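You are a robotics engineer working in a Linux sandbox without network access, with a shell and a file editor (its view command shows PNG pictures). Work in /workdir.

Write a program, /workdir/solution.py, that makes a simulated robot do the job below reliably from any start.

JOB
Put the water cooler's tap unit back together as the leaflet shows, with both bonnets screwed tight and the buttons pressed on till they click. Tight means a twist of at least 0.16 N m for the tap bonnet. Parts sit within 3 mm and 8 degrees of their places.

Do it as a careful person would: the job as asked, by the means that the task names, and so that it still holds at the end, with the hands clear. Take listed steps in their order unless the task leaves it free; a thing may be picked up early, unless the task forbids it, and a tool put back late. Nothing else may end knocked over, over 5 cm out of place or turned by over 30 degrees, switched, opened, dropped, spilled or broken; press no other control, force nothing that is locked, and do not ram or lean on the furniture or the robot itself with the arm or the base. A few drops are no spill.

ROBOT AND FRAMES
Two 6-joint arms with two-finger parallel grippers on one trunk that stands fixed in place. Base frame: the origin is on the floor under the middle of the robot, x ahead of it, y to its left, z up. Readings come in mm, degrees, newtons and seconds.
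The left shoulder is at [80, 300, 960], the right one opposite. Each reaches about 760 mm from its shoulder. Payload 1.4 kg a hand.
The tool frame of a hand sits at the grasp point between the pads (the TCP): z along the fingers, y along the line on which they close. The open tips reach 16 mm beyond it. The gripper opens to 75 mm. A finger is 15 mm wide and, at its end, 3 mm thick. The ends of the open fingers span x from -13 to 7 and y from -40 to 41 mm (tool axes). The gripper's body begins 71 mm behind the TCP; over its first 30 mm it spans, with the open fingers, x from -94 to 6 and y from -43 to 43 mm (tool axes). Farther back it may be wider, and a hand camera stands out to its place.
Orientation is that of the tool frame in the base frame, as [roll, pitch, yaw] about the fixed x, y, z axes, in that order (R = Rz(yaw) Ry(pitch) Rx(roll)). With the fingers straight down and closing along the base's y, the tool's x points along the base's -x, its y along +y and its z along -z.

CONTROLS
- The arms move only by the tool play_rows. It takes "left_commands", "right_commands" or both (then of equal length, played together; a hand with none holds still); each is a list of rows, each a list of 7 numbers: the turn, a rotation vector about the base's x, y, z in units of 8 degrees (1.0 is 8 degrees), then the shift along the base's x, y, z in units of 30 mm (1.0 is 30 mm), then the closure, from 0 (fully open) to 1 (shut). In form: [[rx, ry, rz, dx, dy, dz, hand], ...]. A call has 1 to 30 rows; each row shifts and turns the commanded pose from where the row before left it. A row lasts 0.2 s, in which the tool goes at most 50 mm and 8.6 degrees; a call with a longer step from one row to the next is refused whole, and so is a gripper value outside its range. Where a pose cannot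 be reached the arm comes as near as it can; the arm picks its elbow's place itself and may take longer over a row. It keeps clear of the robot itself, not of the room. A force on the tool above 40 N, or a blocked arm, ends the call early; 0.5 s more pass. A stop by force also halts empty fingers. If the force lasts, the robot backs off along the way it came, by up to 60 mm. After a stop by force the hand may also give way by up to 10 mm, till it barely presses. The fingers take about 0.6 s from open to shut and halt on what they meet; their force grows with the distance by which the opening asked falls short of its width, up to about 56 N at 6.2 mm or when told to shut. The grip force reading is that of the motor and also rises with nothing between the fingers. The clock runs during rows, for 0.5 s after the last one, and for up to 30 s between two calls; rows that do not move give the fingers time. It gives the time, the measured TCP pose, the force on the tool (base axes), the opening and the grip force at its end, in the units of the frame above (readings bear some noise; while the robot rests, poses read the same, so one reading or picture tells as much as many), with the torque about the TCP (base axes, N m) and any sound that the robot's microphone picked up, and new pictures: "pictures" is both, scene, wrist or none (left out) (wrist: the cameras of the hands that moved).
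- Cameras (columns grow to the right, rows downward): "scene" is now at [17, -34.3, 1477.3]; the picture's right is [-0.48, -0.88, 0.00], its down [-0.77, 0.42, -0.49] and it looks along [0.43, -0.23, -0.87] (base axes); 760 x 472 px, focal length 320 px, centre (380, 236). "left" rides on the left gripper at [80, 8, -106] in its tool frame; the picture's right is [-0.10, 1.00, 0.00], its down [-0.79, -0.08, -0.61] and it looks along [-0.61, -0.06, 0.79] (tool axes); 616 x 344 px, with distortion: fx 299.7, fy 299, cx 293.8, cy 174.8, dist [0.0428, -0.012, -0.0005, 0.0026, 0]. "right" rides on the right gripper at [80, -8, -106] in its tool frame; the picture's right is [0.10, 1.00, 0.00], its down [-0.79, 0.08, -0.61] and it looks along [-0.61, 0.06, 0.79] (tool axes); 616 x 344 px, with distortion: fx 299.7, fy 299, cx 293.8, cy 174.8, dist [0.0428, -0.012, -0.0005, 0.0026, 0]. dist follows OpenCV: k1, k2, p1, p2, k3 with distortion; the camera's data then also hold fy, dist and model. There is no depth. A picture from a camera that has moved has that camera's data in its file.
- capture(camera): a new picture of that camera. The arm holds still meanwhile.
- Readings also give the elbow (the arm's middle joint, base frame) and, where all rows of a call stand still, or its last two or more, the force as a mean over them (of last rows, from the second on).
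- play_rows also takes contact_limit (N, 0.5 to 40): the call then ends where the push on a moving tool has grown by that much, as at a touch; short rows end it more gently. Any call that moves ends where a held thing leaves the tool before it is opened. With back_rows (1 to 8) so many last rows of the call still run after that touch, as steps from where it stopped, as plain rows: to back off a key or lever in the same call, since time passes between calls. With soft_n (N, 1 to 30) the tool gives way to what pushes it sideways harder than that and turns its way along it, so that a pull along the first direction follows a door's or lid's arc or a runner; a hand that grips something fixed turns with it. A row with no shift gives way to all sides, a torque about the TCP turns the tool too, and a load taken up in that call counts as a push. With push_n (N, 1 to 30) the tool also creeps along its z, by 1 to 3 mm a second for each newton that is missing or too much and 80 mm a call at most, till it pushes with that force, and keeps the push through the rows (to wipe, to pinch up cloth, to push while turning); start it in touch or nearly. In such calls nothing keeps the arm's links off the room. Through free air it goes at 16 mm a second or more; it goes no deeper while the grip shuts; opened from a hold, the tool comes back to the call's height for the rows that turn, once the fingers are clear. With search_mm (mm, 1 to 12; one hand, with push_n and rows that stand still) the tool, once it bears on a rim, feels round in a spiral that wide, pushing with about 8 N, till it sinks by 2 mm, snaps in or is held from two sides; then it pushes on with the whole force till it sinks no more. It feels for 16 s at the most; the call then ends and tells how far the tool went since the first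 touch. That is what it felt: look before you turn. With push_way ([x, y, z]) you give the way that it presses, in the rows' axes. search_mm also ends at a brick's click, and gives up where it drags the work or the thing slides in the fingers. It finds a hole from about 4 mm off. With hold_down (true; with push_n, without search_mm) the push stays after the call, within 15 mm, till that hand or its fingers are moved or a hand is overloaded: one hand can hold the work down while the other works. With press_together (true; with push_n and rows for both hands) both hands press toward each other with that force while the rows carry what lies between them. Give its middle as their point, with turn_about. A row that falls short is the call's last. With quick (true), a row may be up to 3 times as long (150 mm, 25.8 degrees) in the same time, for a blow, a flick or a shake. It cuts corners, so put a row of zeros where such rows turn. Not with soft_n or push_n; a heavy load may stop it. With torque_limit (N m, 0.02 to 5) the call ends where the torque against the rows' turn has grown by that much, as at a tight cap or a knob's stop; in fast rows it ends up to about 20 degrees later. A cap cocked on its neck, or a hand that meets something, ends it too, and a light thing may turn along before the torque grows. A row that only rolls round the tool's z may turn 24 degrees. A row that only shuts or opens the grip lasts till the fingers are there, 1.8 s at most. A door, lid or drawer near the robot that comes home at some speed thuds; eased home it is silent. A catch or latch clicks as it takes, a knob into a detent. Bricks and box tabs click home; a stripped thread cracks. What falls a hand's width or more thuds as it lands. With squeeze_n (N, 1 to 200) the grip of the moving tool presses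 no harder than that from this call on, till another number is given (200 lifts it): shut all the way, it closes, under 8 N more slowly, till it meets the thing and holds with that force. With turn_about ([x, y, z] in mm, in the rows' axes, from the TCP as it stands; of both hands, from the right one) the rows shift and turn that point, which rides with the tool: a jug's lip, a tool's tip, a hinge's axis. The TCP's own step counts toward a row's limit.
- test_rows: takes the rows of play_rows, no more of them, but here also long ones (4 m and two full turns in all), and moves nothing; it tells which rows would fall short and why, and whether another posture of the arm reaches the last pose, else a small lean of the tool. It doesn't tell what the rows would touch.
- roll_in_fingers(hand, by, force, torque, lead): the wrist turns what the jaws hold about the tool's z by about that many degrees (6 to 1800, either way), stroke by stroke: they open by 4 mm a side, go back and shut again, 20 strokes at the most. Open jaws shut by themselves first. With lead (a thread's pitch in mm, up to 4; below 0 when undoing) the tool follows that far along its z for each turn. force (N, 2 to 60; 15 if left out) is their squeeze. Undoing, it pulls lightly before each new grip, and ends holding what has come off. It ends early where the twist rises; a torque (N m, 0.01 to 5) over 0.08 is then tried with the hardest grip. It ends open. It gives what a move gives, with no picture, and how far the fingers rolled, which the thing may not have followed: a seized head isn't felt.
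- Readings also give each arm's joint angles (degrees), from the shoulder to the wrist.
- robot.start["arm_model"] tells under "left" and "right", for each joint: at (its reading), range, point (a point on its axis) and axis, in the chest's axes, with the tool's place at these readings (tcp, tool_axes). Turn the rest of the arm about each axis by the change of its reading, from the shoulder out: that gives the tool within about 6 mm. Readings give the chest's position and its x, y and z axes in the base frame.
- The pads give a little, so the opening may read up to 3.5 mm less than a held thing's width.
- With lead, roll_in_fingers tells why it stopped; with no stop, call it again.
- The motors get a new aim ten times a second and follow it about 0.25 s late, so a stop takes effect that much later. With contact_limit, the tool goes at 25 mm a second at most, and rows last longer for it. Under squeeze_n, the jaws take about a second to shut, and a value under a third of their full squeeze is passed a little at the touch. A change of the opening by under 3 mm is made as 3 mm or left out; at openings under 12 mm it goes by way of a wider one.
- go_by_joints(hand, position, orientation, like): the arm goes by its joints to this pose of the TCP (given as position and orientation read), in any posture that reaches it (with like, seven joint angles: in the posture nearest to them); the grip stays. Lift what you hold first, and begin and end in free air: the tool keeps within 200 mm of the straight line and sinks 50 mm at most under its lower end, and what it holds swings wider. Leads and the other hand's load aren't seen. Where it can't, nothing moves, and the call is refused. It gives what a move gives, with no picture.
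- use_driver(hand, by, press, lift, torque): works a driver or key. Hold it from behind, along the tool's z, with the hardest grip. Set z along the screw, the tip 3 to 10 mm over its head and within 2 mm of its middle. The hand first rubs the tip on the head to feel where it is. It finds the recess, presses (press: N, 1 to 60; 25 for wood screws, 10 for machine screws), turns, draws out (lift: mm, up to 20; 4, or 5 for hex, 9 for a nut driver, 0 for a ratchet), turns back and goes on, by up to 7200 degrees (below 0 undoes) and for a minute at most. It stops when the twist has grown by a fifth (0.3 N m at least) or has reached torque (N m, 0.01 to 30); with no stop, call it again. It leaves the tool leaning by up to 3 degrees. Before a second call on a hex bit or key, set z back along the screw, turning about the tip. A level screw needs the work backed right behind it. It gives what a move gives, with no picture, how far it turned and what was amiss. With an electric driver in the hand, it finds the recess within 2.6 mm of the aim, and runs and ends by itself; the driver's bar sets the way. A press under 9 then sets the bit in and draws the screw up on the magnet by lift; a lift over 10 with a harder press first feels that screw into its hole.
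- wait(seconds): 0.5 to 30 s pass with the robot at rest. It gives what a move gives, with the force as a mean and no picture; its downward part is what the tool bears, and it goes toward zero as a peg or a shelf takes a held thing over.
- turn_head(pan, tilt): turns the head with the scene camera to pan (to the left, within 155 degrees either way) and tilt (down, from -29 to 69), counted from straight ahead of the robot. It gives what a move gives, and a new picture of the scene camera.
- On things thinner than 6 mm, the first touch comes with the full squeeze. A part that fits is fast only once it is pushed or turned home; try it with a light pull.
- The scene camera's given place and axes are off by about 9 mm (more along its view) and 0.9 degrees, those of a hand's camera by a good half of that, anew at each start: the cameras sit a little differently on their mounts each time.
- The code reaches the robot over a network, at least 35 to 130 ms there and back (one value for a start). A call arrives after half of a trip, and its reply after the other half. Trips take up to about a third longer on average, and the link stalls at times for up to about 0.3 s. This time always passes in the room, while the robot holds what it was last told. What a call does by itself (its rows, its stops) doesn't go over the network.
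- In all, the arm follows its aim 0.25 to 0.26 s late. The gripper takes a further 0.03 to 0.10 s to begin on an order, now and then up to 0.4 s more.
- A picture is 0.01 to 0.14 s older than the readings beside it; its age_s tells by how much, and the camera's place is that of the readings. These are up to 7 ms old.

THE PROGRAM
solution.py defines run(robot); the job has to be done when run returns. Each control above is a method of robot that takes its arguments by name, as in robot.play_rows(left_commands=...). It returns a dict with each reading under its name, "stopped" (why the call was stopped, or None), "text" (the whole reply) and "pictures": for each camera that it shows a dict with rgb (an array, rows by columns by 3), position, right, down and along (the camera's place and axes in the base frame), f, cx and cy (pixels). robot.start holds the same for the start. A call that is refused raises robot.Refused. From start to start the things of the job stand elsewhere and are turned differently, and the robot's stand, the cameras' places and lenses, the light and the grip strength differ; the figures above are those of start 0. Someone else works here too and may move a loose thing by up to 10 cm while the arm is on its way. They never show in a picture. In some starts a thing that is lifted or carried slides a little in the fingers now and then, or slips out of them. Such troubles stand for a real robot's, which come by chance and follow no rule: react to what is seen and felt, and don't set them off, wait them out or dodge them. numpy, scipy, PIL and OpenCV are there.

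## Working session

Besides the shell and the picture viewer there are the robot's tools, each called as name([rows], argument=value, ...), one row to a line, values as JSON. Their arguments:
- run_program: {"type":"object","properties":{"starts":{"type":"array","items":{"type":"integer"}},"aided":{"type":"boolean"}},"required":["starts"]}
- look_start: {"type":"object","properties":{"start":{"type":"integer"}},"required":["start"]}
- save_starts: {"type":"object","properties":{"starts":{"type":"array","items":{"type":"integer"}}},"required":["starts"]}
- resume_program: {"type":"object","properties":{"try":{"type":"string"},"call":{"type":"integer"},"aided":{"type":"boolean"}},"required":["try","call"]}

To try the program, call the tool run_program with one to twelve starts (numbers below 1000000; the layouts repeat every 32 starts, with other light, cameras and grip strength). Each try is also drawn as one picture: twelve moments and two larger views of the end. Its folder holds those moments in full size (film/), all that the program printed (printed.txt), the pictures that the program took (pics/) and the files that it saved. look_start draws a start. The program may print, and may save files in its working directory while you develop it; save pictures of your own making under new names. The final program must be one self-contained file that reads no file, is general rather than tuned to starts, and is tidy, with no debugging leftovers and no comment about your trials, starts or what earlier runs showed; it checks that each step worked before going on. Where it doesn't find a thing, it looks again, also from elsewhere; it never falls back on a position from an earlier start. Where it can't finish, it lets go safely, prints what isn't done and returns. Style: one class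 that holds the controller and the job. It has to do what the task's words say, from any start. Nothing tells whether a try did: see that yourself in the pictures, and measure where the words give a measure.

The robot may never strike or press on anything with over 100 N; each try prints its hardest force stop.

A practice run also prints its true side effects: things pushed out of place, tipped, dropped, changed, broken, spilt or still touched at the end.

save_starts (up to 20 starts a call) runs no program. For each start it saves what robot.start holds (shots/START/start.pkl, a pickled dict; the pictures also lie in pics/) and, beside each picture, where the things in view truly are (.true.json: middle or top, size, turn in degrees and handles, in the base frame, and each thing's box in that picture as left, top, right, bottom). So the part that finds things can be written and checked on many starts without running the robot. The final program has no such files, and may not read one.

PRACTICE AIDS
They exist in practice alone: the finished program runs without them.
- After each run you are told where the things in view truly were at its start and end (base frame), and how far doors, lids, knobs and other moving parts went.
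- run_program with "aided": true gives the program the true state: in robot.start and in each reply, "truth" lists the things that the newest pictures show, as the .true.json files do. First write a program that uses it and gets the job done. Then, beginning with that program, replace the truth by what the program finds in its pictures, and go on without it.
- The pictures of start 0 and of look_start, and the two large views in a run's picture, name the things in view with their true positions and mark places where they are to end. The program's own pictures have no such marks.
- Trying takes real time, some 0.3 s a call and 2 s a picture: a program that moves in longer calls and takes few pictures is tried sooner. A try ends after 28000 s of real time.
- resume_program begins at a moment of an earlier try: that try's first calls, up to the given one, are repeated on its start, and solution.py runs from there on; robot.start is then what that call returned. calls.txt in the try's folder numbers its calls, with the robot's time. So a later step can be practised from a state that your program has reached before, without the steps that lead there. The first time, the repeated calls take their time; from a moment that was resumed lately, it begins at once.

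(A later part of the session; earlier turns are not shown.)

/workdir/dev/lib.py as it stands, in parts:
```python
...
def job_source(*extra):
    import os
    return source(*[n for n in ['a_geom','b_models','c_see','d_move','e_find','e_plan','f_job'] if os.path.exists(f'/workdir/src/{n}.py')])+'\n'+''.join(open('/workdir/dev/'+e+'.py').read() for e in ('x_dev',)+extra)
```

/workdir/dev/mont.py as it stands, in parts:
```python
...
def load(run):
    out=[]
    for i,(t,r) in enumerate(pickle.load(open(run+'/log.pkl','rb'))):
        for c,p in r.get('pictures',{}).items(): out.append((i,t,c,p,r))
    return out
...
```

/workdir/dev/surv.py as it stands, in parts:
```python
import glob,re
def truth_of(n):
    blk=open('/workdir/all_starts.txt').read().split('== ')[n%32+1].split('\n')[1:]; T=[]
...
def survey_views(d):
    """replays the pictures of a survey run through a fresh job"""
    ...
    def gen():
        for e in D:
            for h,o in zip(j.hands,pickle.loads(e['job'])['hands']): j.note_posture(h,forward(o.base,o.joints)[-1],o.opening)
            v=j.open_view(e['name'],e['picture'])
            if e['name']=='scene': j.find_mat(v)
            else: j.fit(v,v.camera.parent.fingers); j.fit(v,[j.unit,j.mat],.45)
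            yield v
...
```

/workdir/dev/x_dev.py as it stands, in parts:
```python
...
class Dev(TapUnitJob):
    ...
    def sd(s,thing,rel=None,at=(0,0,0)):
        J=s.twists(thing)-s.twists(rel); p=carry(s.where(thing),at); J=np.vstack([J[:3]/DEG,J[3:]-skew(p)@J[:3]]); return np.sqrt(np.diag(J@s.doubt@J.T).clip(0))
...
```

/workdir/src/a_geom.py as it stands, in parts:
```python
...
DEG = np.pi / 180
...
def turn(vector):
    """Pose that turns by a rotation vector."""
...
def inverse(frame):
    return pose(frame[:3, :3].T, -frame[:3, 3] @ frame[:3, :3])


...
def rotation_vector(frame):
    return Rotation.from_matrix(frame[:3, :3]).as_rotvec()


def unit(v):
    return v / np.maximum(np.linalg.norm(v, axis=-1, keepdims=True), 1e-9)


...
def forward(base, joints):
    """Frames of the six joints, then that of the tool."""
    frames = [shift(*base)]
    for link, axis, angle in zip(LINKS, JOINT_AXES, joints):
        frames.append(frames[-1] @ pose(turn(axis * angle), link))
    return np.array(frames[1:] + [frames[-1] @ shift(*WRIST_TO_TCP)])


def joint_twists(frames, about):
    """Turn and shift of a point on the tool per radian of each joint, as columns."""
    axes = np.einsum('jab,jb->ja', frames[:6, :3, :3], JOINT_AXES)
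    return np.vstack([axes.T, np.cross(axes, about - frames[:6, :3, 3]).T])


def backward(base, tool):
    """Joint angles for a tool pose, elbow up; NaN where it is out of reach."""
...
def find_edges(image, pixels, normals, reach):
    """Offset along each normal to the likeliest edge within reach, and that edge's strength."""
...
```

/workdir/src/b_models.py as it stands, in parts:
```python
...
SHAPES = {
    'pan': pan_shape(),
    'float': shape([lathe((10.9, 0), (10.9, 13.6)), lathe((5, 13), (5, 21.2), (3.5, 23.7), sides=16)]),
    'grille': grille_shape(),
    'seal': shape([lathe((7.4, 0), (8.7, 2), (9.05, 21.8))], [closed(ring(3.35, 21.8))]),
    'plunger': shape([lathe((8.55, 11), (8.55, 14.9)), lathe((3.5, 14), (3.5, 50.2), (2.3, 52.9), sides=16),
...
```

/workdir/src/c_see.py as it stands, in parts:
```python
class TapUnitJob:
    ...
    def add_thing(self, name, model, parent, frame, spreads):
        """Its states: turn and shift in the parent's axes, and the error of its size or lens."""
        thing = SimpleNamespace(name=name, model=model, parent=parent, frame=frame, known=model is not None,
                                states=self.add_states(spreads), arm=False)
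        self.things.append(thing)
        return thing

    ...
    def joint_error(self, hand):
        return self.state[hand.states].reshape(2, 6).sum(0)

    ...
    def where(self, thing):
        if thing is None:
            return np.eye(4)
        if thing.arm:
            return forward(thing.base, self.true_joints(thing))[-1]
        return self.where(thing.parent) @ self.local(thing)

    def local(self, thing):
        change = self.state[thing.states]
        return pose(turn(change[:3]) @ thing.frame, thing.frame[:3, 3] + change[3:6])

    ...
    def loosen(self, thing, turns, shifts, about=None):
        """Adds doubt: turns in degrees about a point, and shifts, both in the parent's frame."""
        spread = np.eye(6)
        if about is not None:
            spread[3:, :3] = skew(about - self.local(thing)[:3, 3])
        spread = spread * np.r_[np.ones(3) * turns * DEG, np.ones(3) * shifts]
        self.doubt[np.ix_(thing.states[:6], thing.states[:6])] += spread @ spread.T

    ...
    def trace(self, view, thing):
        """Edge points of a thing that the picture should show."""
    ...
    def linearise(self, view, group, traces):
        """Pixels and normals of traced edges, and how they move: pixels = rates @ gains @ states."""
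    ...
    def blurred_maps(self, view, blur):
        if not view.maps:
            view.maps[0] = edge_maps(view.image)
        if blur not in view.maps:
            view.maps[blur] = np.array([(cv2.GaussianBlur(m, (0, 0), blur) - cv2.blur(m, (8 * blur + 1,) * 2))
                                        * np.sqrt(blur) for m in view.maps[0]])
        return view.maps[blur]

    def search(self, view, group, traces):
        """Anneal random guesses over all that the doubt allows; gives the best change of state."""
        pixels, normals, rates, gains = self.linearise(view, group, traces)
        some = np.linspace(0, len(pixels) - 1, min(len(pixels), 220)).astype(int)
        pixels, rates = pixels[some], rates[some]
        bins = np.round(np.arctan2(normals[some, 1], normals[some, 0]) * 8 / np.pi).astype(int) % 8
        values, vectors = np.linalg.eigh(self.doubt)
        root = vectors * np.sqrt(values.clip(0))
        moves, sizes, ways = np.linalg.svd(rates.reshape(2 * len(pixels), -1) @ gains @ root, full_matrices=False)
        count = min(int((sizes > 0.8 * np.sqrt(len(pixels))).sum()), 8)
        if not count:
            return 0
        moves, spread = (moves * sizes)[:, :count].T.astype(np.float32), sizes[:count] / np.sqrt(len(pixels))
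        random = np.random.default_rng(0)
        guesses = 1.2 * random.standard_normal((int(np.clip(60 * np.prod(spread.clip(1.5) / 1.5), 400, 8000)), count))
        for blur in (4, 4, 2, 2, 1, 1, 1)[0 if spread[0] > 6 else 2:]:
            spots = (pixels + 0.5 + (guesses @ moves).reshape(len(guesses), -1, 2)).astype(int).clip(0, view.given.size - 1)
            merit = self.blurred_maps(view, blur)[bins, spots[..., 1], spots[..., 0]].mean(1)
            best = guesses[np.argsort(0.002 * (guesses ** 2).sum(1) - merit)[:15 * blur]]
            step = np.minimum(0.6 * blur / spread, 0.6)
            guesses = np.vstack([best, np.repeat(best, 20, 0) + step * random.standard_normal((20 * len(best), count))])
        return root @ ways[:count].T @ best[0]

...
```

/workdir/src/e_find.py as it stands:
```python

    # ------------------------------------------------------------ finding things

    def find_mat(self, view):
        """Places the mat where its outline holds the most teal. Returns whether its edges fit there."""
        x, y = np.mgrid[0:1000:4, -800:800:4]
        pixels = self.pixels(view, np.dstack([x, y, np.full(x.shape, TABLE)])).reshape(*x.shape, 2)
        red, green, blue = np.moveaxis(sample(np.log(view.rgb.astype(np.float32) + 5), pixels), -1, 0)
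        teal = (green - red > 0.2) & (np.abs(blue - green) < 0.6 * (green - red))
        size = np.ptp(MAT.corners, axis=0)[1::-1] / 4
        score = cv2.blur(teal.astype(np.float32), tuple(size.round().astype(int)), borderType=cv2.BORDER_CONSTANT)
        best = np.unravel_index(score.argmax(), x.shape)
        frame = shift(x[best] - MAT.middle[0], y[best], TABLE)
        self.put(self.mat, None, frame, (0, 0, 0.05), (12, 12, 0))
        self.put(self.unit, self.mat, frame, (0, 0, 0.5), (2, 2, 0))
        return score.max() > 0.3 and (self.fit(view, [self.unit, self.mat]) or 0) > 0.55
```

View /tmp/a.png

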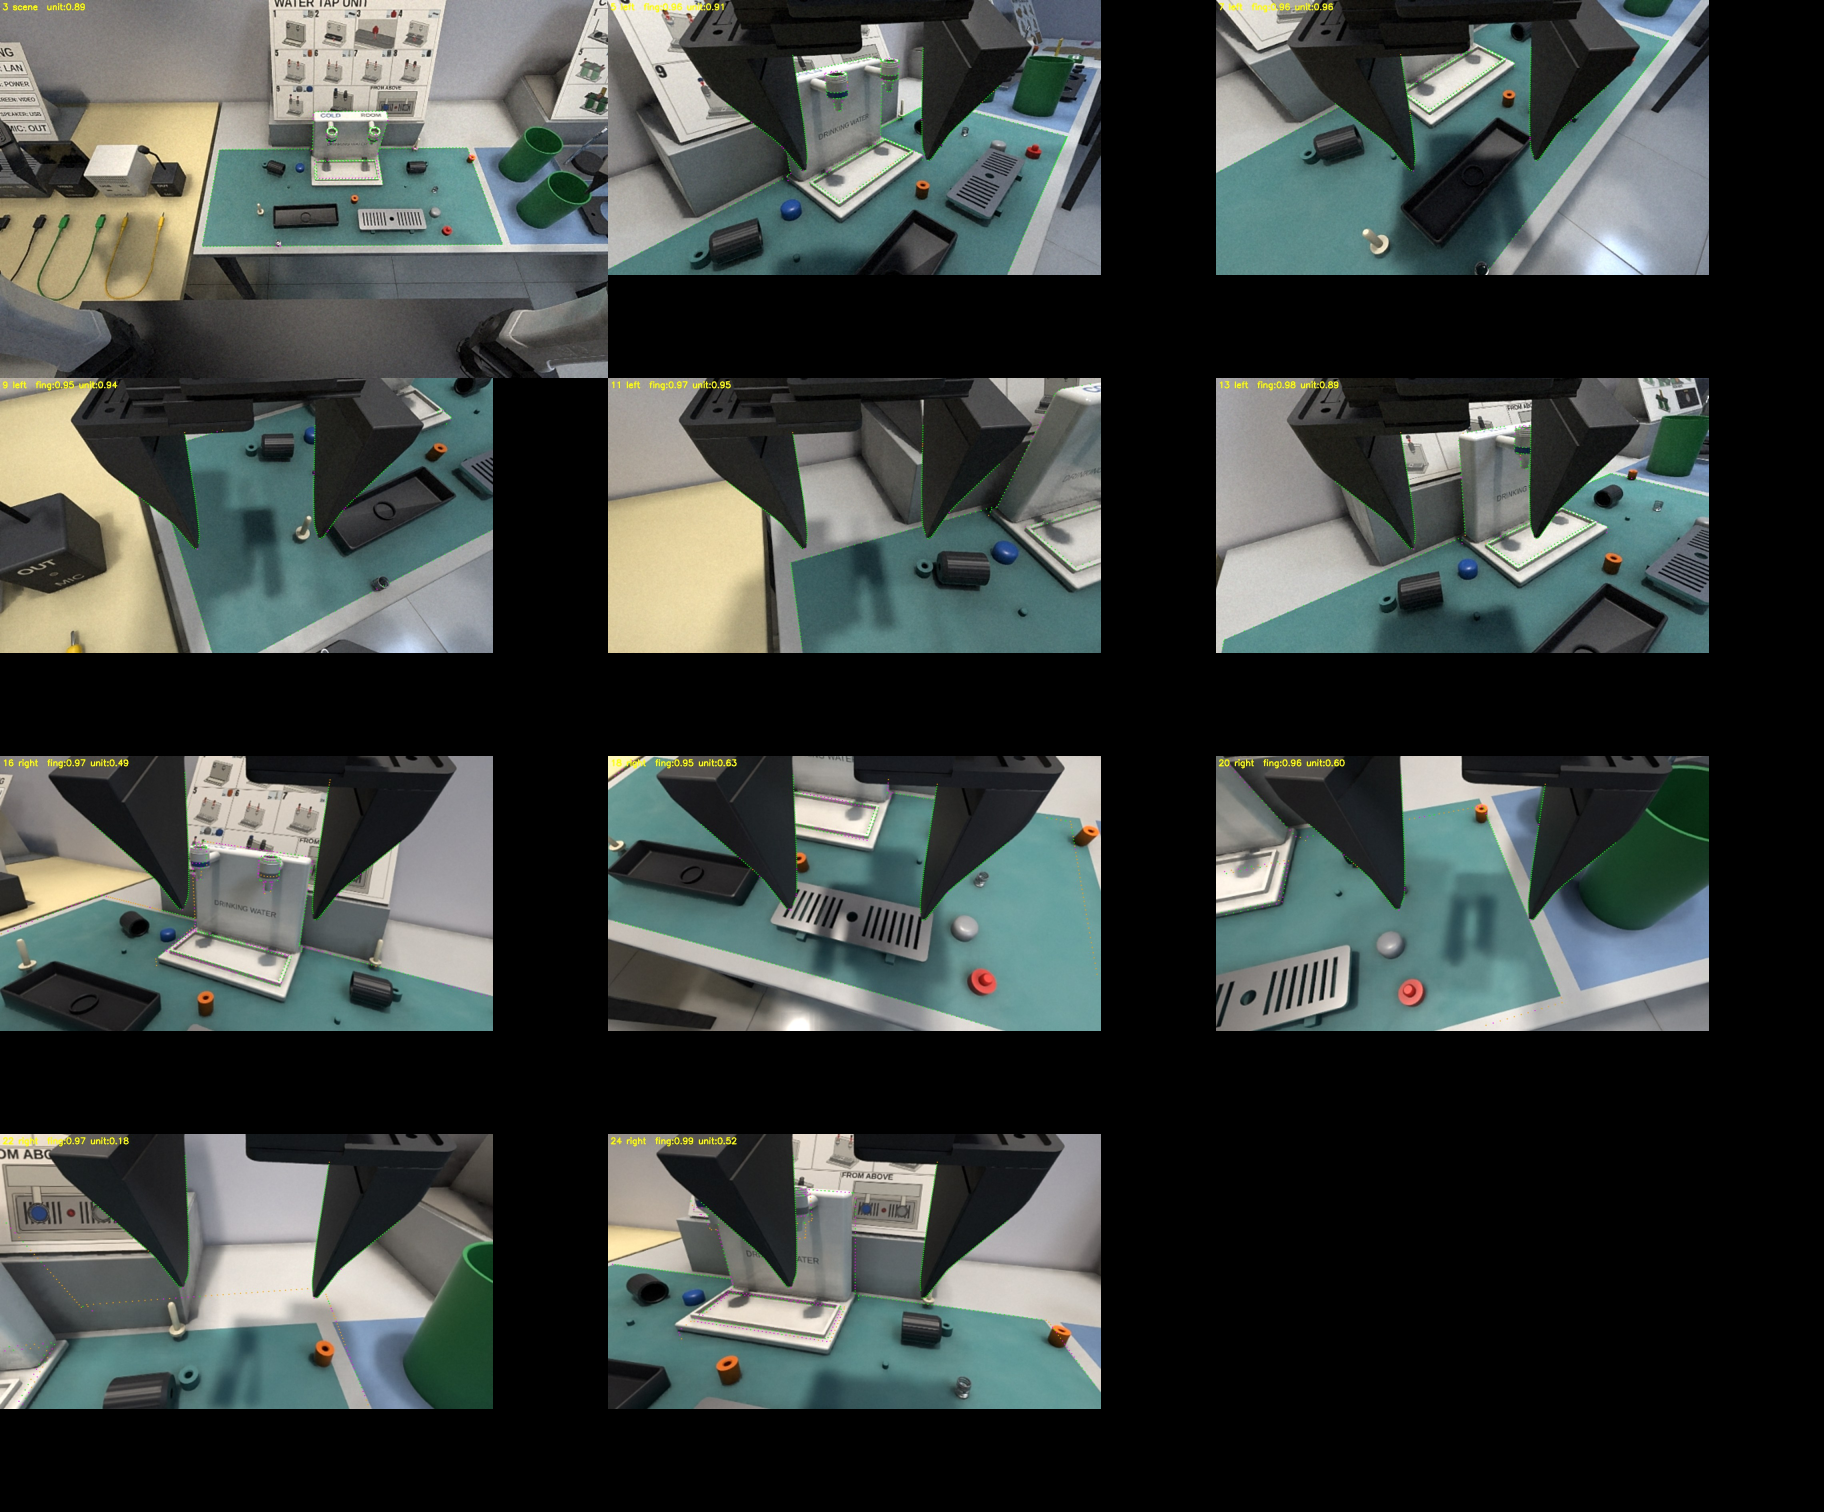

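```bash
cd /workdir && export OMP_NUM_THREADS=1 OPENBLAS_NUM_THREADS=1; python3 - <<'E'
import re
s=open('src/c_see.py').read()
a=s.index("    def search(self, view, group, traces):"); 
new='''    def search(self, view, group, random):
        """Anneal random guesses over all that the doubt allows; gives the best change of state."""
        pixels, normals, rates, gains = self.linearise(view, group, [self.trace(view, thing) for thing in group])
        if len(pixels) < 12:
            return 0
        some = np.linspace(0, len(pixels) - 1, min(len(pixels), 220)).astype(int)
        pixels, rates = pixels[some], rates[some]
        bins = np.round(np.arctan2(normals[some, 1], normals[some, 0]) * 8 / np.pi).astype(int) % 8
        values, vectors = np.linalg.eigh(self.doubt)
        root = vectors * np.sqrt(values.clip(0))
        moves, sizes, ways = np.linalg.svd(rates.reshape(2 * len(pixels), -1) @ gains @ root, full_matrices=False)
        count = min(int((sizes > 0.8 * np.sqrt(len(pixels))).sum()), 8)
        if not count:
            return 0
        moves, spread = (moves * sizes)[:, :count].T.astype(np.float32), sizes[:count] / np.sqrt(len(pixels))
        guesses = 1.2 * random.standard_normal((int(np.clip(60 * np.prod(spread.clip(1.5) / 1.5), 400, 8000)), count))
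        for blur in (4, 4, 4, 2, 2, 2, 1, 1, 1)[0 if spread[0] > 6 else 4:]:
            spots = (pixels + 0.5 + (guesses @ moves).reshape(len(guesses), -1, 2)).astype(int).clip(0, view.given.size - 1)
            merit = self.blurred_maps(view, blur)[bins, spots[..., 1], spots[..., 0]].mean(1)
            best = guesses[np.argsort(0.002 * (guesses ** 2).sum(1) - merit)[:15 * blur]]
            step = np.minimum(0.6 * blur / spread, 0.6)
            guesses = np.vstack([best, np.repeat(best, 20, 0) + step * random.standard_normal((20 * len(best), count))])
        return root @ ways[:count].T @ best[0]

    def refine(self, view, group, prior):
        """Pulls the state onto the nearest edges. Gives the share of them found and the doubt removed."""
        traces = [self.trace(view, thing) for thing in group]
        counts = np.array([len(marks.points) for marks in traces])
        if counts.sum() < 12:
            return SimpleNamespace(support=-1, state=prior)
        for reach in (3.0, 2.0, 1.6):
            pixels, normals, rates, gains = self.linearise(view, group, traces)
            offsets, strength = find_edges(view.image, pixels, normals, reach)
            rates, spread = np.einsum('na,nak->nk', normals, rates), self.doubt @ gains.T
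            wanted, left = offsets + rates @ gains @ (self.state - prior), offsets
            trust = strength ** 4 / (strength ** 4 + 2.5 ** 4) / 0.5 ** 2 / np.repeat(1 + counts / 30, counts)
            for scale in (reach / 2, reach / 3, reach / 3):
                weighted = rates.T * trust / (1 + (left / scale) ** 2) ** 2
                gain = spread @ np.linalg.inv(np.eye(len(gains)) + weighted @ rates @ gains @ spread)
                self.state = prior + gain @ weighted @ wanted
                left = wanted - rates @ gains @ (self.state - prior)
        return SimpleNamespace(support=np.mean((np.abs(left) < 0.8) & (strength > 1.6)), state=self.state,
                               learnt=gain @ weighted @ rates @ spread.T, details=(pixels, normals, offsets, left, strength))

    def fit(self, view, group, need=0.55, tries=1):
        """Matches things to a picture and learns from it if the share of edges found reaches need.

        Returns that share, or -1 where the picture can't show them.
        """
        sizes = [thing.states[6] for thing in group]
        self.state[sizes] = self.doubt[sizes] = self.doubt[:, sizes] = 0
        self.doubt[sizes, sizes] = 0.25 ** 2
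        prior, matches = self.state, []
        for attempt in range(tries):
            start = best.state if attempt % 3 else prior
            self.state = start
            self.state = start + self.search(view, group, np.random.default_rng(attempt))
            matches.append(self.refine(view, group, prior))
            best = max(matches, key=lambda match: match.support)
            if best.support > 0.85:
                break
        self.state = prior
        if best.support > 0:
            self.report_fit(view, group, *best.details, best.support)
        if best.support >= need:
            self.state = best.state
            self.doubt -= (best.learnt + best.learnt.T) / 2
        return best.support

    def report_fit(self, *details):
        pass
'''
open('src/c_see.py','w').write(s[:a]+new)
s=open('src/e_find.py').read().replace("(self.fit(view, [self.unit, self.mat]) or 0) > 0.55","self.fit(view, [self.unit, self.mat], 0.6, 4) >= 0.6"); open('src/e_find.py','w').write(s)
s=open('dev/surv.py').read().replace("j.fit(v,[j.unit,j.mat],.45)","v.s=j.fit(v,[j.unit,j.mat],*FIT)").replace("import glob,re","import glob,re\nFIT=(.72,6)"); open('dev/surv.py','w').write(s)
E
cat > /tmp/t1.py <<'E'
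import sys; sys.path.insert(0,'/workdir/dev')
from lib import *
exec(job_source('surv'))
for d in sorted(glob.glob('/workdir/runs/022_*')):
    t=time.time(); j,g,(O,T)=survey_views(d); S=[getattr(v,'s',0) for v in g]
    print(d[-8:],np.array(S[1:]),'%.1fs'%(time.time()-t),j.where(j.mat)[:3,3]-O[:3,3],j.joint_error(j.hands[0])/DEG,j.joint_error(j.hands[1])/DEG)
E
python3 /tmp/t1.py
```

```text
2_start0 [0.87 0.97 0.96 0.91 0.87 0.82 0.85 0.82 0.73 0.88] 3.6s [0.44 2.88 0.  ] [ 0.56  1.28 -1.44  1.88  0.34  4.14] [ 0.64 -2.1   2.55 -3.11  0.51 -3.63]
_start10 [0.84 0.87 0.95 0.98 0.85 0.83 0.89 0.98 0.85 0.86] 3.5s [-13.47   1.55   0.  ] [ 0.74 -0.71  1.41  2.16  0.35 -0.65] [-0.66 -1.41  1.57  1.68 -2.25 -0.76]
_start18 [0.91 0.94 0.97 0.94 0.85 0.9  0.98 0.99 0.93 0.91] 2.4s [4.2  0.69 0.  ] [-0.84 -1.9   2.68 -3.96 -1.87 -1.62] [ 0.53  0.31 -0.75  0.04  1.13  0.37]
_start26 [0.86 0.81 0.94 0.98 0.85 0.86 0.95 0.92 0.83 0.86] 2.5s [-6.47 -0.44  0.  ] [-0.35 -1.09  1.35 -0.61  1.15  2.52] [-0.64  1.12 -0.16  2.43  0.53 -0.29]
_start29 [0.86 0.93 0.97 0.97 0.88 0.85 0.89 0.96 0.96 0.88] 2.3s [-9.6  -1.19  0.  ] [-0.47  0.1   0.33  1.89 -0.78  1.16] [ 1.78 -1.35  1.76  0.13  4.5   0.57]
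_start31 [0.91 0.96 0.94 0.96 0.89 0.57 0.69 0.56 0.59 0.61] 4.6s [-3.43 -0.88  0.  ] [ 0.86 -0.18  0.64  0.41  2.62  2.06] [0. 0. 0. 0. 0. 0.]
2_start4 [0.89 0.95 0.97 0.96 0.94 0.88 0.91 0.96 0.96 0.97] 1.9s [-2.78  1.22  0.  ] [ 0.04 -0.8   1.21 -0.44 -0.05  1.34] [-0.09  0.02  0.12  0.69  0.12  1.27]
2_start7 [0.83 0.9  0.82 0.96 0.9  0.83 0.96 0.99 0.96 0.89] 3.6s [-8.38  0.36  0.  ] [ 1.03 -0.28  0.8   1.59  0.51 -2.79] [-0.38 -0.11  0.51  1.44 -0.08  2.35]
```

```bash
cd /workdir && export OMP_NUM_THREADS=1 OPENBLAS_NUM_THREADS=1; cat > /tmp/t1.py <<'E'
import sys; sys.path.insert(0,'/workdir/dev')
from lib import *
exec(job_source('surv'))
d=glob.glob('/workdir/runs/022_start31*')[0]
for name,f in (('base',None),('zoom',1),('mount',2),('joints',3)):
    FIT=(.75,24)
    j,g,(O,T)=survey_views(d); h=j.hands[1]
    if f==1: j.doubt[h.camera.states[6],h.camera.states[6]]=.02**2
    if f==2: j.loosen(h.camera,1.5,8)
    if f==3: j.doubt[h.states[:6],h.states[:6]]*=4
    V=list(g); S=[getattr(v,'s',0) for v in V]
    print(name,np.array(S[6:]),j.joint_error(h)/DEG,j.state[h.camera.states]*[57,57,57,1,1,1,100], V[-1].given, V[1].given)
E
python3 /tmp/t1.py
```

```text
base [0.58 0.76 0.44 0.21 0.6 ] [ 1.12 -2.12 -1.94  0.96  1.38  1.15] [-0.18  0.44  0.05 -2.15 -6.32  2.77  0.14] namespace(focal=array([299.7, 299. ]), centre=array([293.8, 174.8]), dist=array([ 0.04, -0.01, -0.  ,  0.  ,  0.  ]), size=array([616, 344])) namespace(focal=array([299.7, 299. ]), centre=array([293.8, 174.8]), dist=array([ 0.04, -0.01, -0.  ,  0.  ,  0.  ]), size=array([616, 344]))
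zoom [0.58 0.75 0.4  0.21 0.59] [ 1.3  -2.72 -1.39  0.9   1.51  1.37] [-0.19  0.56  0.02 -1.56 -6.47  1.4   1.15] namespace(focal=array([299.7, 299. ]), centre=array([293.8, 174.8]), dist=array([ 0.04, -0.01, -0.  ,  0.  ,  0.  ]), size=array([616, 344])) namespace(focal=array([299.7, 299. ]), centre=array([293.8, 174.8]), dist=array([ 0.04, -0.01, -0.  ,  0.  ,  0.  ]), size=array([616, 344]))
mount [0.61 0.75 0.77 0.26 0.6 ] [ 2.02 -4.87  3.96 -4.15  4.3   3.52] [-0.2   0.42  0.01 -2.26 -6.41  3.   -0.03] namespace(focal=array([299.7, 299. ]), centre=array([293.8, 174.8]), dist=array([ 0.04, -0.01, -0.  ,  0.  ,  0.  ]), size=array([616, 344])) namespace(focal=array([299.7, 299. ]), centre=array([293.8, 174.8]), dist=array([ 0.04, -0.01, -0.  ,  0.  ,  0.  ]), size=array([616, 344]))
joints [0.88 0.66 0.63 0.52 0.72] [ 1.4  -8.91  7.36 -6.84  1.64  1.6 ] [-0.18  0.42  0.04 -2.15 -6.33  2.84  0.08] namespace(focal=array([299.7, 299. ]), centre=array([293.8, 174.8]), dist=array([ 0.04, -0.01, -0.  ,  0.  ,  0.  ]), size=array([616, 344])) namespace(focal=array([299.7, 299. ]), centre=array([293.8, 174.8]), dist=array([ 0.04, -0.01, -0.  ,  0.  ,  0.  ]), size=array([616, 344]))
```

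```bash
cd /workdir && export OMP_NUM_THREADS=1 OPENBLAS_NUM_THREADS=1; cat > /tmp/t1.py <<'E'
import sys; sys.path.insert(0,'/workdir/dev')
from lib import *
exec(job_source('surv'))
d=glob.glob('/workdir/runs/022_start31*')[0]
for f in sorted(glob.glob(d+'/v*.pkl')):
    e=pickle.load(open(f,'rb')); print(f[-9:],e['name'],[(t['centre'],t.get('yaw')) for t in e['truth'] if 'unit' in t['name']],e['picture'].get('age_s'),e['picture']['position'])
L=pickle.load(open(d+'/log.pkl','rb'))
for n,k,a,r in L[13:]:
    if 'right_joint angles' in r: print(n,k,r['right_joint angles'],r['right_position'],r['right_force'],r['stopped'],r.get('chest position'))
E
python3 /tmp/t1.py; ls runs/022_start31*; cat runs/022_start31*/printed.txt
```

```text
v0003.pkl scene [] 0.044 [  29.6    0.  1481. ]
v0005.pkl left [([560.0, -120.0, 829.0], -90.0), ([746.0, -128.0, 973.0], -91.0)] 0.029 [320.4 102.  987.5]
v0007.pkl left [([560.0, -120.0, 829.0], -90.0)] 0.026 [296.4  91.1 999.8]
v0009.pkl left [] 0.025 [ 322.1  214.9 1014.4]
v0011.pkl left [([560.0, -120.0, 829.0], -90.0)] 0.029 [446.4 215.2 980.2]
v0013.pkl left [([560.0, -120.0, 829.0], -90.0)] 0.045 [351.4 129.8 960. ]
v0016.pkl right [([560.0, -120.0, 829.0], -90.0)] 0.018 [ 258.8 -257.7  987.1]
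v0018.pkl right [([560.0, -120.0, 829.0], -90.0)] 0.046 [ 292.  -273.4 1016. ]
v0020.pkl right [] 0.033 [ 314.1 -406.9 1011.1]
v0022.pkl right [([560.0, -120.0, 829.0], -90.0)] 0.024 [ 436.1 -394.1  962.1]
v0024.pkl right [([560.0, -120.0, 829.0], -90.0)] 0.017 [ 305.2 -291.3  956.7]
14 play_rows [-39.3, 4.9, 0.0, 84.6, 80.3, 90.7, 0.8] [280.8, -482.4, 1041.0] [0.0, 0.2, -1.2] None [-0.2, 0.0, 960.2]
15 play_rows [14.6, -0.3, 0.0, 118.7, 37.7, 89.1, -1.6] [369.0, -218.1, 922.7] [0.8, -0.1, 0.9] None [-0.2, 0.0, 960.2]
17 play_rows [8.4, 28.4, 0.0, 92.6, 72.6, 88.1, -1.4] [343.7, -253.7, 894.7] [0.2, 0.7, -0.5] None [-0.2, 0.0, 960.2]
19 play_rows [-20.8, 37.3, 0.0, 78.8, 76.2, 87.8, -1.8] [372.1, -413.6, 890.8] [0.6, -0.3, 0.3] None [-0.2, 0.0, 960.2]
21 play_rows [-12.7, 64.6, 0.0, 33.4, 81.1, 87.3, -2.2] [518.8, -397.3, 857.4] [3.0, -0.5, 0.3] None [-0.2, 0.0, 960.2]
23 play_rows [4.1, 14.0, 0.0, 111.2, 35.6, 87.4, -2.1] [415.0, -268.6, 882.8] [0.4, -0.2, 0.3] None [-0.2, 0.0, 960.2]
25 play_rows [-40.7, 7.5, 0.0, 86.0, 80.9, 88.3, -0.7] [276.6, -480.3, 1023.3] [-0.6, 0.1, -0.2] None [-0.2, 0.0, 960.2]
calls.txt
ck_survey.pkl
film
film.png
log.pkl
o0003.jpg
o0005.jpg
o0007.jpg
o0009.jpg
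o0011.jpg
o0013.jpg
o0016.jpg
o0018.jpg
o0020.jpg
o0022.jpg
o0024.jpg
pics
printed.txt
solution.py
survey.txt
v0003.pkl
v0005.pkl
v0007.pkl
v0009.pkl
v0011.pkl
v0013.pkl
v0016.pkl
v0018.pkl
v0020.pkl
v0022.pkl
v0024.pkl
[True, True]
scene True unit:0.89
CHECKPOINT survey call 25 t 57.8
9037.577746391296 9063.274723768234 3.58455224
```

```bash
cd /workdir && export OMP_NUM_THREADS=1 OPENBLAS_NUM_THREADS=1; cat > /tmp/t1.py <<'E'
import sys; sys.path.insert(0,'/workdir/dev')
from lib import *
exec(job_source('surv'))
from scipy.optimize import least_squares
d=glob.glob('/workdir/runs/022_start31*')[0]
FIT=(.75,6)
j,g,(O,T)=survey_views(d); h=j.hands[1]
parts=[]
for k,F in T:
    kind='button' if k in('blue','grey') else k
    p=j.add_thing(k,SHAPES[kind],j.mat,F,[0]*7); parts.append(p)
V=[]
for i,v in enumerate(g):
    if i==5: FIT=(2,1)
    if i>=6:
        s0,d0=j.state.copy(),j.doubt.copy(); j.doubt[h.states[:6],h.states[:6]]*=4
        s=j.fit(v,[j.unit,j.mat]+[p for p in parts if p.name in('pan','grille','seal','bonnet','float')],.5,30)
        C=j.where(h.camera); R=forward(h.base,h.joints)[-1]@j.local(h.camera)
        print(i,'%.2f'%s,h.joints/DEG,'err',j.joint_error(h)/DEG,'cam shift',C[:3,3]-R[:3,3],'turn',rotation_vector(C@inverse(R))/DEG)
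        V.append((h.joints.copy(),C,s)); j.state,j.doubt=s0,d0
M=j.local(h.camera)
def res(x):
    r=[]
    for q,C,s in V:
        P=forward(h.base,q+x[:6])[-1]@M; r+=list(P[:3,3]-C[:3,3])+list(rotation_vector(P@inverse(C))*300)
    return r
o=least_squares(res,np.zeros(6),loss='soft_l1'); print(o.x/DEG); print(np.reshape(res(o.x),(-1,6)))
E
python3 /tmp/t1.py
```

```text
6 0.82 [ 14.73  -0.35 118.73  37.63  -0.89  -1.62] err [ 1.7  -9.01  7.32 -6.64  1.9   1.83] cam shift [-15.36   3.75  -2.43] turn [ 1.46 -8.24 -0.82]
7 0.91 [ 8.5  28.28 92.76 72.4  -1.93 -1.36] err [  1.06  -8.49  11.44 -11.76   1.04   0.81] cam shift [-22.34   1.24 -17.96] turn [ 0.23 -8.86  0.42]
8 0.98 [-20.96  37.22  79.02  76.08  -2.16  -1.92] err [ -1.72  -8.08  12.44 -12.62   1.15  -1.98] cam shift [-22.44  -5.6  -18.27] turn [-3.88 -7.39  0.4 ]
9 0.66 [-12.69  64.18  33.96  80.38  -2.71  -2.3 ] err [-0.37 -5.1   1.2  -7.02  1.81 -1.16] cam shift [ 13.61 -10.3   18.3 ] turn [ -4.33 -10.25   0.57]
10 0.86 [  4.13  13.87 111.17  35.64  -2.58  -2.14] err [ 0.17 -8.46  9.3  -9.14  1.05  0.55] cam shift [-14.76  -0.36  -5.03] turn [-0.14 -8.31 -0.75]
[ 0.28 -8.96  9.84 -9.57  1.12  0.25]
[[  0.8   -7.82 -10.73  -0.59  -1.46   2.71]
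 [  1.34  -4.3   10.02   0.02   1.02  -0.76]
 [  6.31  12.2   16.    -1.09  -1.58  -0.9 ]
 [-11.26  10.89  -2.48   7.6   10.59  -2.92]
 [ -0.73  -0.3   -0.38  -0.83  -2.22   1.81]]
```

```bash
cd /workdir && export OMP_NUM_THREADS=1 OPENBLAS_NUM_THREADS=1; cat > /tmp/t1.py <<'E'
import sys; sys.path.insert(0,'/workdir/dev')
from lib import *
exec(job_source('surv'))
OUT={}
for d in sorted(glob.glob('/workdir/runs/022_*')):
    FIT=(.75,6)
    j,g,(O,T)=survey_views(d)
    parts=[]; rec=[]
    for k,F in T:
        kind='button' if k in('blue','grey') else k
        p=j.add_thing(k,SHAPES[kind],j.mat,F,[0,0,.01,.4,.4,0,0]); parts.append(p)
    for i,v in enumerate(g):
        if i==0: continue
        h=v.camera.parent
        s0,d0=j.state.copy(),j.doubt.copy(); bad=v.s<.75
        if bad:
            J=joint_twists(forward(h.base,h.joints),j.where(h)[:3,3]); 
            j.state[h.states[:6]]=np.linalg.solve(J,np.r_[turn(Z*h.joints[0])[:3,:3]@[0,-8.5*DEG,0],0,0,0])
        j.doubt[h.states]=0; j.doubt[:,h.states]=0; j.doubt[j.mat.states]=0; j.doubt[:,j.mat.states]=0; j.doubt[j.unit.states]=0; j.doubt[:,j.unit.states]=0
        Ji=np.linalg.inv(joint_twists(forward(h.base,h.joints),j.where(h)[:3,3]))*np.r_[[1.5*DEG]*3,[7]*3]*(1 if bad else .5)
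        j.doubt[np.ix_(h.states[:6],h.states[:6])]=Ji@Ji.T
        s=j.fit(v,[j.unit,j.mat]+[p for p in parts if p.name in('pan','grille','seal','bonnet','float','blue','grey','plunger')],.3,20 if bad else 1)
        C=O@inverse(j.where(j.mat))@j.where(h.camera)
        rec.append(dict(hand=h.name,base=h.base,q=h.joints.copy(),C=C,M=j.local(h.camera),s=s,sd=j.sd(h,j.mat)))
        j.state,j.doubt=s0,d0
    OUT[d.split('start')[-1]]=rec
    for r in rec:
        R=forward(r['base'],r['q'])[-1]; Tt=r['C']@inverse(r['M']); A=turn(-Z*r['q'][0])[:3,:3]
        print(d[-2:],r['hand'][0],'%.2f'%r['s'],(r['q']/DEG).round(),'tcp(arm axes)',(A@(Tt-R)[:3,3]).round(1),'turn',(A@rotation_vector(Tt@inverse(R))/DEG).round(1),'dq',((backward(r['base'],Tt)-r['q'])/DEG).round(1))
pickle.dump(OUT,open('/tmp/pnp.pkl','wb'))
E
python3 /tmp/t1.py
```

```text
t0 l 0.83 [-35.  33.  76.  47.   1.   1.] tcp(arm axes) [-3.1  6.1 -5. ] turn [ 1.4  1.9 -3.6] dq [ 0.5  1.3 -1.3  2.   0.3  4.3]
t0 l 0.88 [-37.  49.  52.  77.  -1.  -4.] tcp(arm axes) [-1.4  6.7 -2.3] turn [-0.2  1.6 -3.5] dq [ 0.6  1.9 -2.7  2.4  0.2  4.1]
t0 l 0.82 [-15.  47.  58.  82.  -0.  -3.] tcp(arm axes) [ 1.6  1.7 -0.5] turn [-0.9  1.2 -3.5] dq [ 0.   2.1 -3.2  2.3  0.5  3.7]
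t0 l 0.88 [-11.  48.  52.  62.  -0.  -2.] tcp(arm axes) [-0.7  1.8 -2.9] turn [ 0.5  1.7 -3.9] dq [ 0.1  2.3 -3.7  3.1  0.7  3.9]
t0 l 0.90 [-27.  38.  71.  45.   0.  -3.] tcp(arm axes) [-1.6  6.2 -5.3] turn [ 1.3  1.9 -3.5] dq [ 0.5  1.7 -2.1  2.3  0.5  4.2]
t0 r 0.83 [ 14.   9. 109.  38.  -0.  -1.] tcp(arm axes) [-0.5  1.4  5. ] turn [-2.1 -2.8  3.5] dq [ 1.  -2.7  2.6 -2.7  0.9 -3.2]
t0 r 0.91 [ 6. 36. 76. 77. -2.  0.] tcp(arm axes) [ 0.6  1.4 -2.3] turn [ 0.1 -3.6  4.3] dq [ 0.9 -3.3  4.7 -4.9  0.4 -3.4]
t0 r 0.89 [-22.  43.  65.  80.  -5.  29.] tcp(arm axes) [-0.1 -2.7 -1.7] turn [ 0.1 -3.6  4.2] dq [ 0.2 -3.1  4.8 -4.8  0.4 -4. ]
t0 r 0.94 [-13.  55.  47.  63.  -2.   1.] tcp(arm axes) [-1.5 -4.2  0.9] turn [-1.2 -2.9  3.5] dq [-0.1 -4.7  8.6 -6.7  0.2 -3.8]
t0 r 0.80 [ 3. 22. 98. 38. -3.  2.] tcp(arm axes) [-0.6 -1.2  4.2] turn [-1.9 -3.   3.6] dq [ 0.4 -2.7  3.3 -3.5  0.5 -3.7]
10 l 0.87 [-42. -15. 132.  39.   1.   2.] tcp(arm axes) [-7.7  8.9 -6.2] turn [-0.4  3.4  1.2] dq [ 2.4  1.8 -0.6  2.2  0.7  0.9]
10 l 0.87 [-47.  22.  97.  74.  -1.   3.] tcp(arm axes) [-3.5  9.5  2.8] turn [0.3 3.2 1.8] dq [ 1.8  2.1 -2.3  3.4 -0.4 -0. ]
10 l 0.95 [ -4.  21. 104.  77.  -2.   2.] tcp(arm axes) [3.1 0.8 3.9] turn [0.  2.4 1.4] dq [ 0.6  2.5 -3.2  3.   0.3 -0.8]
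10 l 0.92 [ -2.  37.  73.  75.   1. -11.] tcp(arm axes) [1.5 1.2 2.5] turn [-0.3  2.6  1.3] dq [ 0.5  3.1 -4.9  4.5  0.4 -0.8]
10 l 0.87 [-28. -14. 134.  33.   1.   4.] tcp(arm axes) [-4.8  7.  -6. ] turn [-0.6  3.2  1.2] dq [ 2.   2.3 -1.1  2.1  0.8  0.5]
10 r 0.80 [ 40. -23. 137.  42.  -0.  -1.] tcp(arm axes) [-5.5 -5.4 -4.4] turn [1.6 1.8 1.2] dq [-3.1  0.7  0.2  1.  -3.1 -3.3]
10 r 0.96 [ 43.  18. 106.  70.   3.   0.] tcp(arm axes) [-1.8 -6.3  1.6] turn [ 2.2  1.6 -0.6] dq [-2.3  1.  -1.1  1.7 -1.6 -2.2]
10 r 0.97 [ -7.  22. 106.  75.   3.  -0.] tcp(arm axes) [4.  3.1 3.1] turn [ 2.7  1.3 -0.8] dq [-0.8  1.7 -2.5  2.1 -2.5 -1.1]
10 r 0.93 [-2. 35. 71. 81.  2. -0.] tcp(arm axes) [ 2.  -0.1  1.5] turn [ 2.4  1.6 -0.4] dq [-1.   2.3 -3.6  2.9 -2.3 -0.9]
10 r 0.86 [ 25. -17. 137.  34.   2.  -1.] tcp(arm axes) [-2.3 -3.6 -4.9] turn [1.7 1.8 1. ] dq [-2.4  1.5 -0.4  0.7 -3.  -2.4]
18 l 0.88 [-39.  29.  82.  45.   0.   1.] tcp(arm axes) [ 2.5 -7.9  4.3] turn [ 1.2 -3.2  1.5] dq [-1.7 -2.4  3.4 -4.1 -2.5 -2.3]
18 l 0.81 [-40.  41.  67.  74.   2.   2.] tcp(arm axes) [ 5.  -7.3 -2.3] turn [ 2.1 -3.5  1.1] dq [-1.6 -2.5  4.  -5.  -2.1 -2.8]
18 l 0.85 [-17.  37.  77.  78.   2.   2.] tcp(arm axes) [ 2.1 -4.5 -3.8] turn [ 1.9 -3.9  0.6] dq [-1.3 -3.3  4.8 -5.5 -1.6 -2.1]
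18 l 0.87 [-12.  37.  72.  58.   2.   2.] tcp(arm axes) [-0.5 -4.4  3.2] turn [ 1.3 -3.3  1.2] dq [-1.1 -3.7  5.4 -5.1 -1.9 -1.9]
18 l 0.86 [-29.  31.  84.  44.   2.   1.] tcp(arm axes) [ 1.2 -5.5  3.7] turn [ 1.2 -3.2  1.5] dq [-1.3 -2.8  4.  -4.5 -2.3 -2.1]
18 r 0.85 [ 15.   2. 117.  38.  -0.  -1.] tcp(arm axes) [-0.4 -0.6  1.3] turn [-1.  -0.6 -0.2] dq [ 0.5 -0.6  0.5 -0.4  1.2  0.2]
18 r 0.94 [ 9. 25. 91. 72. -1. -1.] tcp(arm axes) [ 1.4  1.  -0.5] turn [-1.  -1.1  0.6] dq [ 0.7 -0.7  0.8 -1.2  1.   0.3]
18 r 0.97 [-20.  33.  80.  76.  -1.  -1.] tcp(arm axes) [ 0.9  0.1 -1.2] turn [-0.4 -1.   0.6] dq [ 0.3 -0.7  1.1 -1.4  0.4 -0.2]
18 r 0.96 [-12.  58.  38.  78.  -1.  -1.] tcp(arm axes) [ 0.6 -0.1  0.8] turn [-0.7 -0.2  0. ] dq [ 0.2 -0.1  0.  -0.2  0.7  0.1]
18 r 0.94 [  4.  11. 112.  34.  -2.  -2.] tcp(arm axes) [-0.9 -0.2  1.5] turn [-0.9 -0.5 -0.2] dq [ 0.4 -0.7  0.5 -0.3  1.1  0.3]
26 l 0.90 [-42. -14. 131.  39.   1.   2.] tcp(arm axes) [-0.2 -0.3 -1.7] turn [ 0.5 -0.4 -2.8] dq [-0.1 -0.2  0.7 -0.7  0.7  2.7]
26 l 0.90 [-46.  24.  95.  78.  -1.  -1.] tcp(arm axes) [ 2.8 -0.2 -4. ] turn [-2.  -0.6 -1.6] dq [ 0.4  0.3  0.3 -1.1  1.4  2.5]
26 l 0.93 [ -4.  21. 103.  81.  -1.  -0.] tcp(arm axes) [ 2.6 -1.9 -2.7] turn [-3.  -1.3 -1.5] dq [ 0.4 -0.4  0.5 -1.3  1.9  3. ]
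26 l 0.94 [ -1.  38.  70.  80.   1. -14.] tcp(arm axes) [ 2.4 -0.6 -0.3] turn [-2.2 -1.  -2.5] dq [ 0.4 -0.2  0.3 -0.9  1.8  3.1]
26 l 0.90 [-28. -14. 133.  37.  -0.  -0.] tcp(arm axes) [-0.3 -0.5 -0.8] turn [ 0.2 -0.4 -3.1] dq [ 0.1 -0.4  0.6 -0.6  1.2  3. ]
26 r 0.86 [ 38. -21. 135.  42.  -1.  -2.] tcp(arm axes) [-5.4 -9.5 -5.9] turn [-0.5  3.5 -0.3] dq [-2.2  2.4 -0.9  1.9 -0.2 -2. ]
26 r 0.97 [ 43.  16. 107.  70.  -0.   1.] tcp(arm axes) [ -2.9 -10.3   2.4] turn [-0.8  3.1 -0.3] dq [-1.6  2.1 -2.   3.   1.1 -1. ]
26 r 0.96 [ -4.  19. 108.  75.  -1.   0.] tcp(arm axes) [3.9 1.3 4.8] turn [-0.3  2.7  0.1] dq [ 0.4  2.8 -3.6  3.4  0.2  0.4]
26 r 0.87 [-1. 33. 72. 81.  0.  1.] tcp(arm axes) [ 1.  -2.1  1.8] turn [ 0.   2.9 -0.3] dq [-0.3  3.4 -5.   4.5 -0.  -0.1]
26 r 0.92 [ 25. -18. 140.  32.   1.   0.] tcp(arm axes) [-3.3 -7.2 -6.5] turn [-0.6  3.4 -0.5] dq [-1.4  3.  -1.4  1.8  0.2 -1. ]
29 l 0.92 [-23.  -5. 124.  38.   1.   1.] tcp(arm axes) [-1.7  6.5 -4.3] turn [ 1.3  2.4 -1.3] dq [ 0.7  2.  -1.3  1.7 -0.5  2.3]
29 l 0.95 [-20.  27.  88.  79.   1.  -1.] tcp(arm axes) [2.3 4.7 1.5] turn [ 0.4  1.9 -1.9] dq [ 0.1  2.2 -2.9  2.6 -0.9  1.9]
29 l 0.89 [15. 31. 85. 79.  0. -3.] tcp(arm axes) [ 1.9 -2.4  2. ] turn [-0.1  1.8 -1.9] dq [-0.7  2.1 -3.   2.7 -0.2  1.1]
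29 l 0.90 [ 8. 50. 50. 78.  0. -2.] tcp(arm axes) [ 0.2 -0.2 -0.2] turn [ 0.7  2.4 -1.3] dq [-0.4  4.1 -7.1  5.4 -0.7  1. ]
29 l 0.92 [-12.  -2. 124.  32.   1.  -2.] tcp(arm axes) [-1.   3.9 -4.8] turn [ 1.3  2.5 -1.2] dq [ 0.2  2.2 -1.6  1.9 -0.6  1.8]
29 r 0.87 [ 41.  10. 107.  39.  -1.  -1.] tcp(arm axes) [-0.5 -5.5 -0.4] turn [-4.   0.5 -0.3] dq [ 1.1  0.4 -0.4  0.5  4.2 -0.3]
29 r 0.94 [40. 35. 75. 78. -5. -2.] tcp(arm axes) [ 1.9 -4.6  0.5] turn [-4.4 -0.   1.9] dq [ 1.4  0.5 -1.   0.5  4.4  0. ]
29 r 0.94 [12. 31. 83. 82. -4. -2.] tcp(arm axes) [ 2.4 -1.7  1. ] turn [-3.9 -0.3  2.5] dq [ 1.8  0.3 -0.9  0.3  3.9  0.4]
29 r 0.93 [ 7. 38. 72. 62. -4. -2.] tcp(arm axes) [0.5 1.6 1. ] turn [-4.   0.5  0.7] dq [ 1.8  0.7 -1.5  1.3  4.1  0.5]
29 r 0.90 [ 27.  11. 109.  35.  -5.  -2.] tcp(arm axes) [-0.1 -5.  -1.2] turn [-3.9  0.6 -0.6] dq [ 1.1  0.5 -0.6  0.7  4.2 -0.1]
31 l 0.89 [-39.  26.  86.  44.   1.   1.] tcp(arm axes) [-3.7  3.7 -2.5] turn [-1.4  0.6 -2. ] dq [ 1.2 -0.1  0.6  0.2  2.6  2.4]
31 l 0.83 [-43.  39.  72.  68.  -3.  -2.] tcp(arm axes) [-2.6  3.1 -2.2] turn [-2.5  0.5 -1.1] dq [ 1.3 -0.1  0.6 -0.1  2.5  2.3]
31 l 0.85 [-19.  34.  81.  73.  -3.  -1.] tcp(arm axes) [ 0.9 -0.4 -1.1] turn [-3.   0.2 -0.9] dq [ 1.   0.4 -0.4  0.1  2.7  2.3]
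31 l 0.96 [-13.  60.  36.  76.  -3.  -1.] tcp(arm axes) [-1.1  1.4 -0.8] turn [-2.5  0.8 -1.7] dq [ 0.9  1.4 -2.5  1.9  2.8  2.2]
31 l 0.88 [-31.  29.  88.  38.  -2.  -2.] tcp(arm axes) [-3.2  3.8 -2.8] turn [-1.5  1.  -2.1] dq [1.3 0.2 0.1 0.6 2.7 2.4]
31 r 0.83 [ 15.  -0. 119.  38.  -1.  -2.] tcp(arm axes) [-1.3  4.7 14.2] turn [-0.7 -8.4 -0.7] dq [ 1.5 -8.   6.6 -7.   1.7  1.6]
31 r 0.90 [ 8. 28. 93. 72. -2. -1.] tcp(arm axes) [-0.7  3.  -8.7] turn [-1.  -8.9  0.4] dq [  1.1  -7.8  10.4 -11.5   1.    0.8]
31 r 0.49 [-21.  37.  79.  76.  -2.  -2.] tcp(arm axes) [ 5.7 -2.3  1. ] turn [-5.5 -5.9  0.9] dq [ 2.  -4.5  5.1 -6.4  5.3  2. ]
31 r 0.91 [-13.  64.  34.  80.  -3.  -2.] tcp(arm axes) [24.  -8.9 33. ] turn [ -1.1 -16.2  -0.3] dq [ -0.7 -17.6  24.9 -23.5   0.9  -0.6]
31 r 0.89 [  4.  14. 111.  36.  -3.  -2.] tcp(arm axes) [-0.9 -0.7 10.9] turn [-0.7 -8.3 -0.7] dq [ 0.3 -7.5  8.3 -9.1  1.1  0.7]
t4 l 0.93 [-28.  20.  95.  41.   0.   1.] tcp(arm axes) [-1.   1.6 -0.1] turn [ 0.7 -0.  -1.1] dq [-0.  -0.2  0.4 -0.2 -0.2  1.3]
t4 l 0.89 [-26.  35.  76.  69.  -0.  -0.] tcp(arm axes) [ 0.6 -0.4 -0.3] turn [ 0.2 -0.3 -1.4] dq [-0.3 -0.1  0.2 -0.4 -0.2  1.1]
t4 l 0.83 [-1. 42. 65. 81. -0.  0.] tcp(arm axes) [ 1.4 -0.6 -0.5] turn [-0.4 -0.7 -1.4] dq [-0.1 -0.4  0.6 -0.9  0.2  1.3]
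t4 l 0.93 [-2. 51. 53. 60.  0. -0.] tcp(arm axes) [-1.5  1.3  0.1] turn [ 0.2 -0.1 -1.1] dq [ 0.1 -0.6  1.1 -0.6  0.2  1.2]
t4 l 0.94 [-18.  28.  88.  41.   1.  -0.] tcp(arm axes) [-1.1  1.3 -0.4] turn [ 0.6 -0.  -1.1] dq [ 0.  -0.2  0.4 -0.2 -0.1  1.3]
t4 r 0.87 [25. 17. 99. 40. -0. -0.] tcp(arm axes) [-1.  -2.3 -0.7] turn [ 0.3  0.7 -1.2] dq [-0.4  0.4 -0.5  0.8  0.   0.8]
t4 r 0.91 [22. 44. 65. 78.  0. -2.] tcp(arm axes) [ 1.4  0.2 -0.1] turn [-0.3  0.2 -1.1] dq [-0.   0.6 -1.   0.6  0.1  1.1]
t4 r 0.96 [-4. 41. 71. 76.  0. -3.] tcp(arm axes) [1.4 1.3 0.2] turn [-0.1  0.2 -1.1] dq [ 0.1  0.6 -1.   0.7 -0.   1.2]
t4 r 0.85 [-2. 43. 64. 56. -0. -3.] tcp(arm axes) [-0.9 -1.1 -0.5] turn [ 0.2  0.9 -1.4] dq [-0.2  0.8 -1.4  1.4  0.1  1.2]
t4 r 0.93 [14. 27. 92. 37. -1. -3.] tcp(arm axes) [-1.2 -1.8 -1.7] turn [ 0.4  0.8 -1.3] dq [-0.3  0.5 -0.6  0.9  0.   1.1]
t7 l 0.90 [-40. -15. 131.  39.   1.   2.] tcp(arm axes) [-7.5  5.6 -4.6] turn [-1.3  2.3  3.5] dq [ 2.   0.7  0.1  1.6  0.5 -1.9]
t7 l 0.87 [-49.  23.  97.  74.  -1.   3.] tcp(arm axes) [-4.7  6.1 -0.7] turn [1.1 1.8 4.1] dq [ 1.5  0.8 -0.2  1.2 -0.4 -2.8]
t7 l 0.82 [ -5.  22. 103.  77.  -1.   3.] tcp(arm axes) [1.7 0.2 1.9] turn [0.7 1.3 3.8] dq [ 1.   1.4 -1.7  1.6  0.4 -2.9]
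t7 l 0.97 [-6. 40. 69. 78. -3. 17.] tcp(arm axes) [0.1 1.2 0.4] turn [-0.2  1.5  4.1] dq [ 0.8  2.1 -3.2  2.8  0.7 -3.2]
t7 l 0.87 [-30. -12. 134.  33.  -0.   4.] tcp(arm axes) [-5.7  4.4 -4.9] turn [-1.5  2.2  3.3] dq [ 1.7  1.1 -0.2  1.4  0.7 -2.1]
t7 r 0.86 [ 38. -22. 136.  42.  -1.  -1.] tcp(arm axes) [-3.1 -4.9 -3.9] turn [ 0.9  1.9 -2.4] dq [-1.9  1.3 -0.3  0.9 -0.6  0.8]
t7 r 0.94 [36. 27. 94. 81. -3.  6.] tcp(arm axes) [ 1.2 -4.   2.4] turn [-1.   1.5 -2.4] dq [-1.   1.3 -1.8  1.9  0.4  1.7]
t7 r 0.97 [ -8.  20. 105.  79.   1.  -5.] tcp(arm axes) [2.6 3.  3.4] turn [-0.5  1.1 -2.6] dq [-0.1  1.3 -2.   1.8 -0.5  2.5]
t7 r 0.90 [-2. 37. 72. 77.  1. -4.] tcp(arm axes) [1.5 0.4 2. ] turn [-0.1  1.6 -3. ] dq [-0.4  2.1 -3.5  3.  -0.3  2.6]
t7 r 0.88 [ 22. -20. 138.  36.  -1.  -5.] tcp(arm axes) [-1.4 -3.  -3.8] turn [ 1.1  1.8 -2.4] dq [-1.3  1.7 -0.6  0.7 -0.5  1.4]
```

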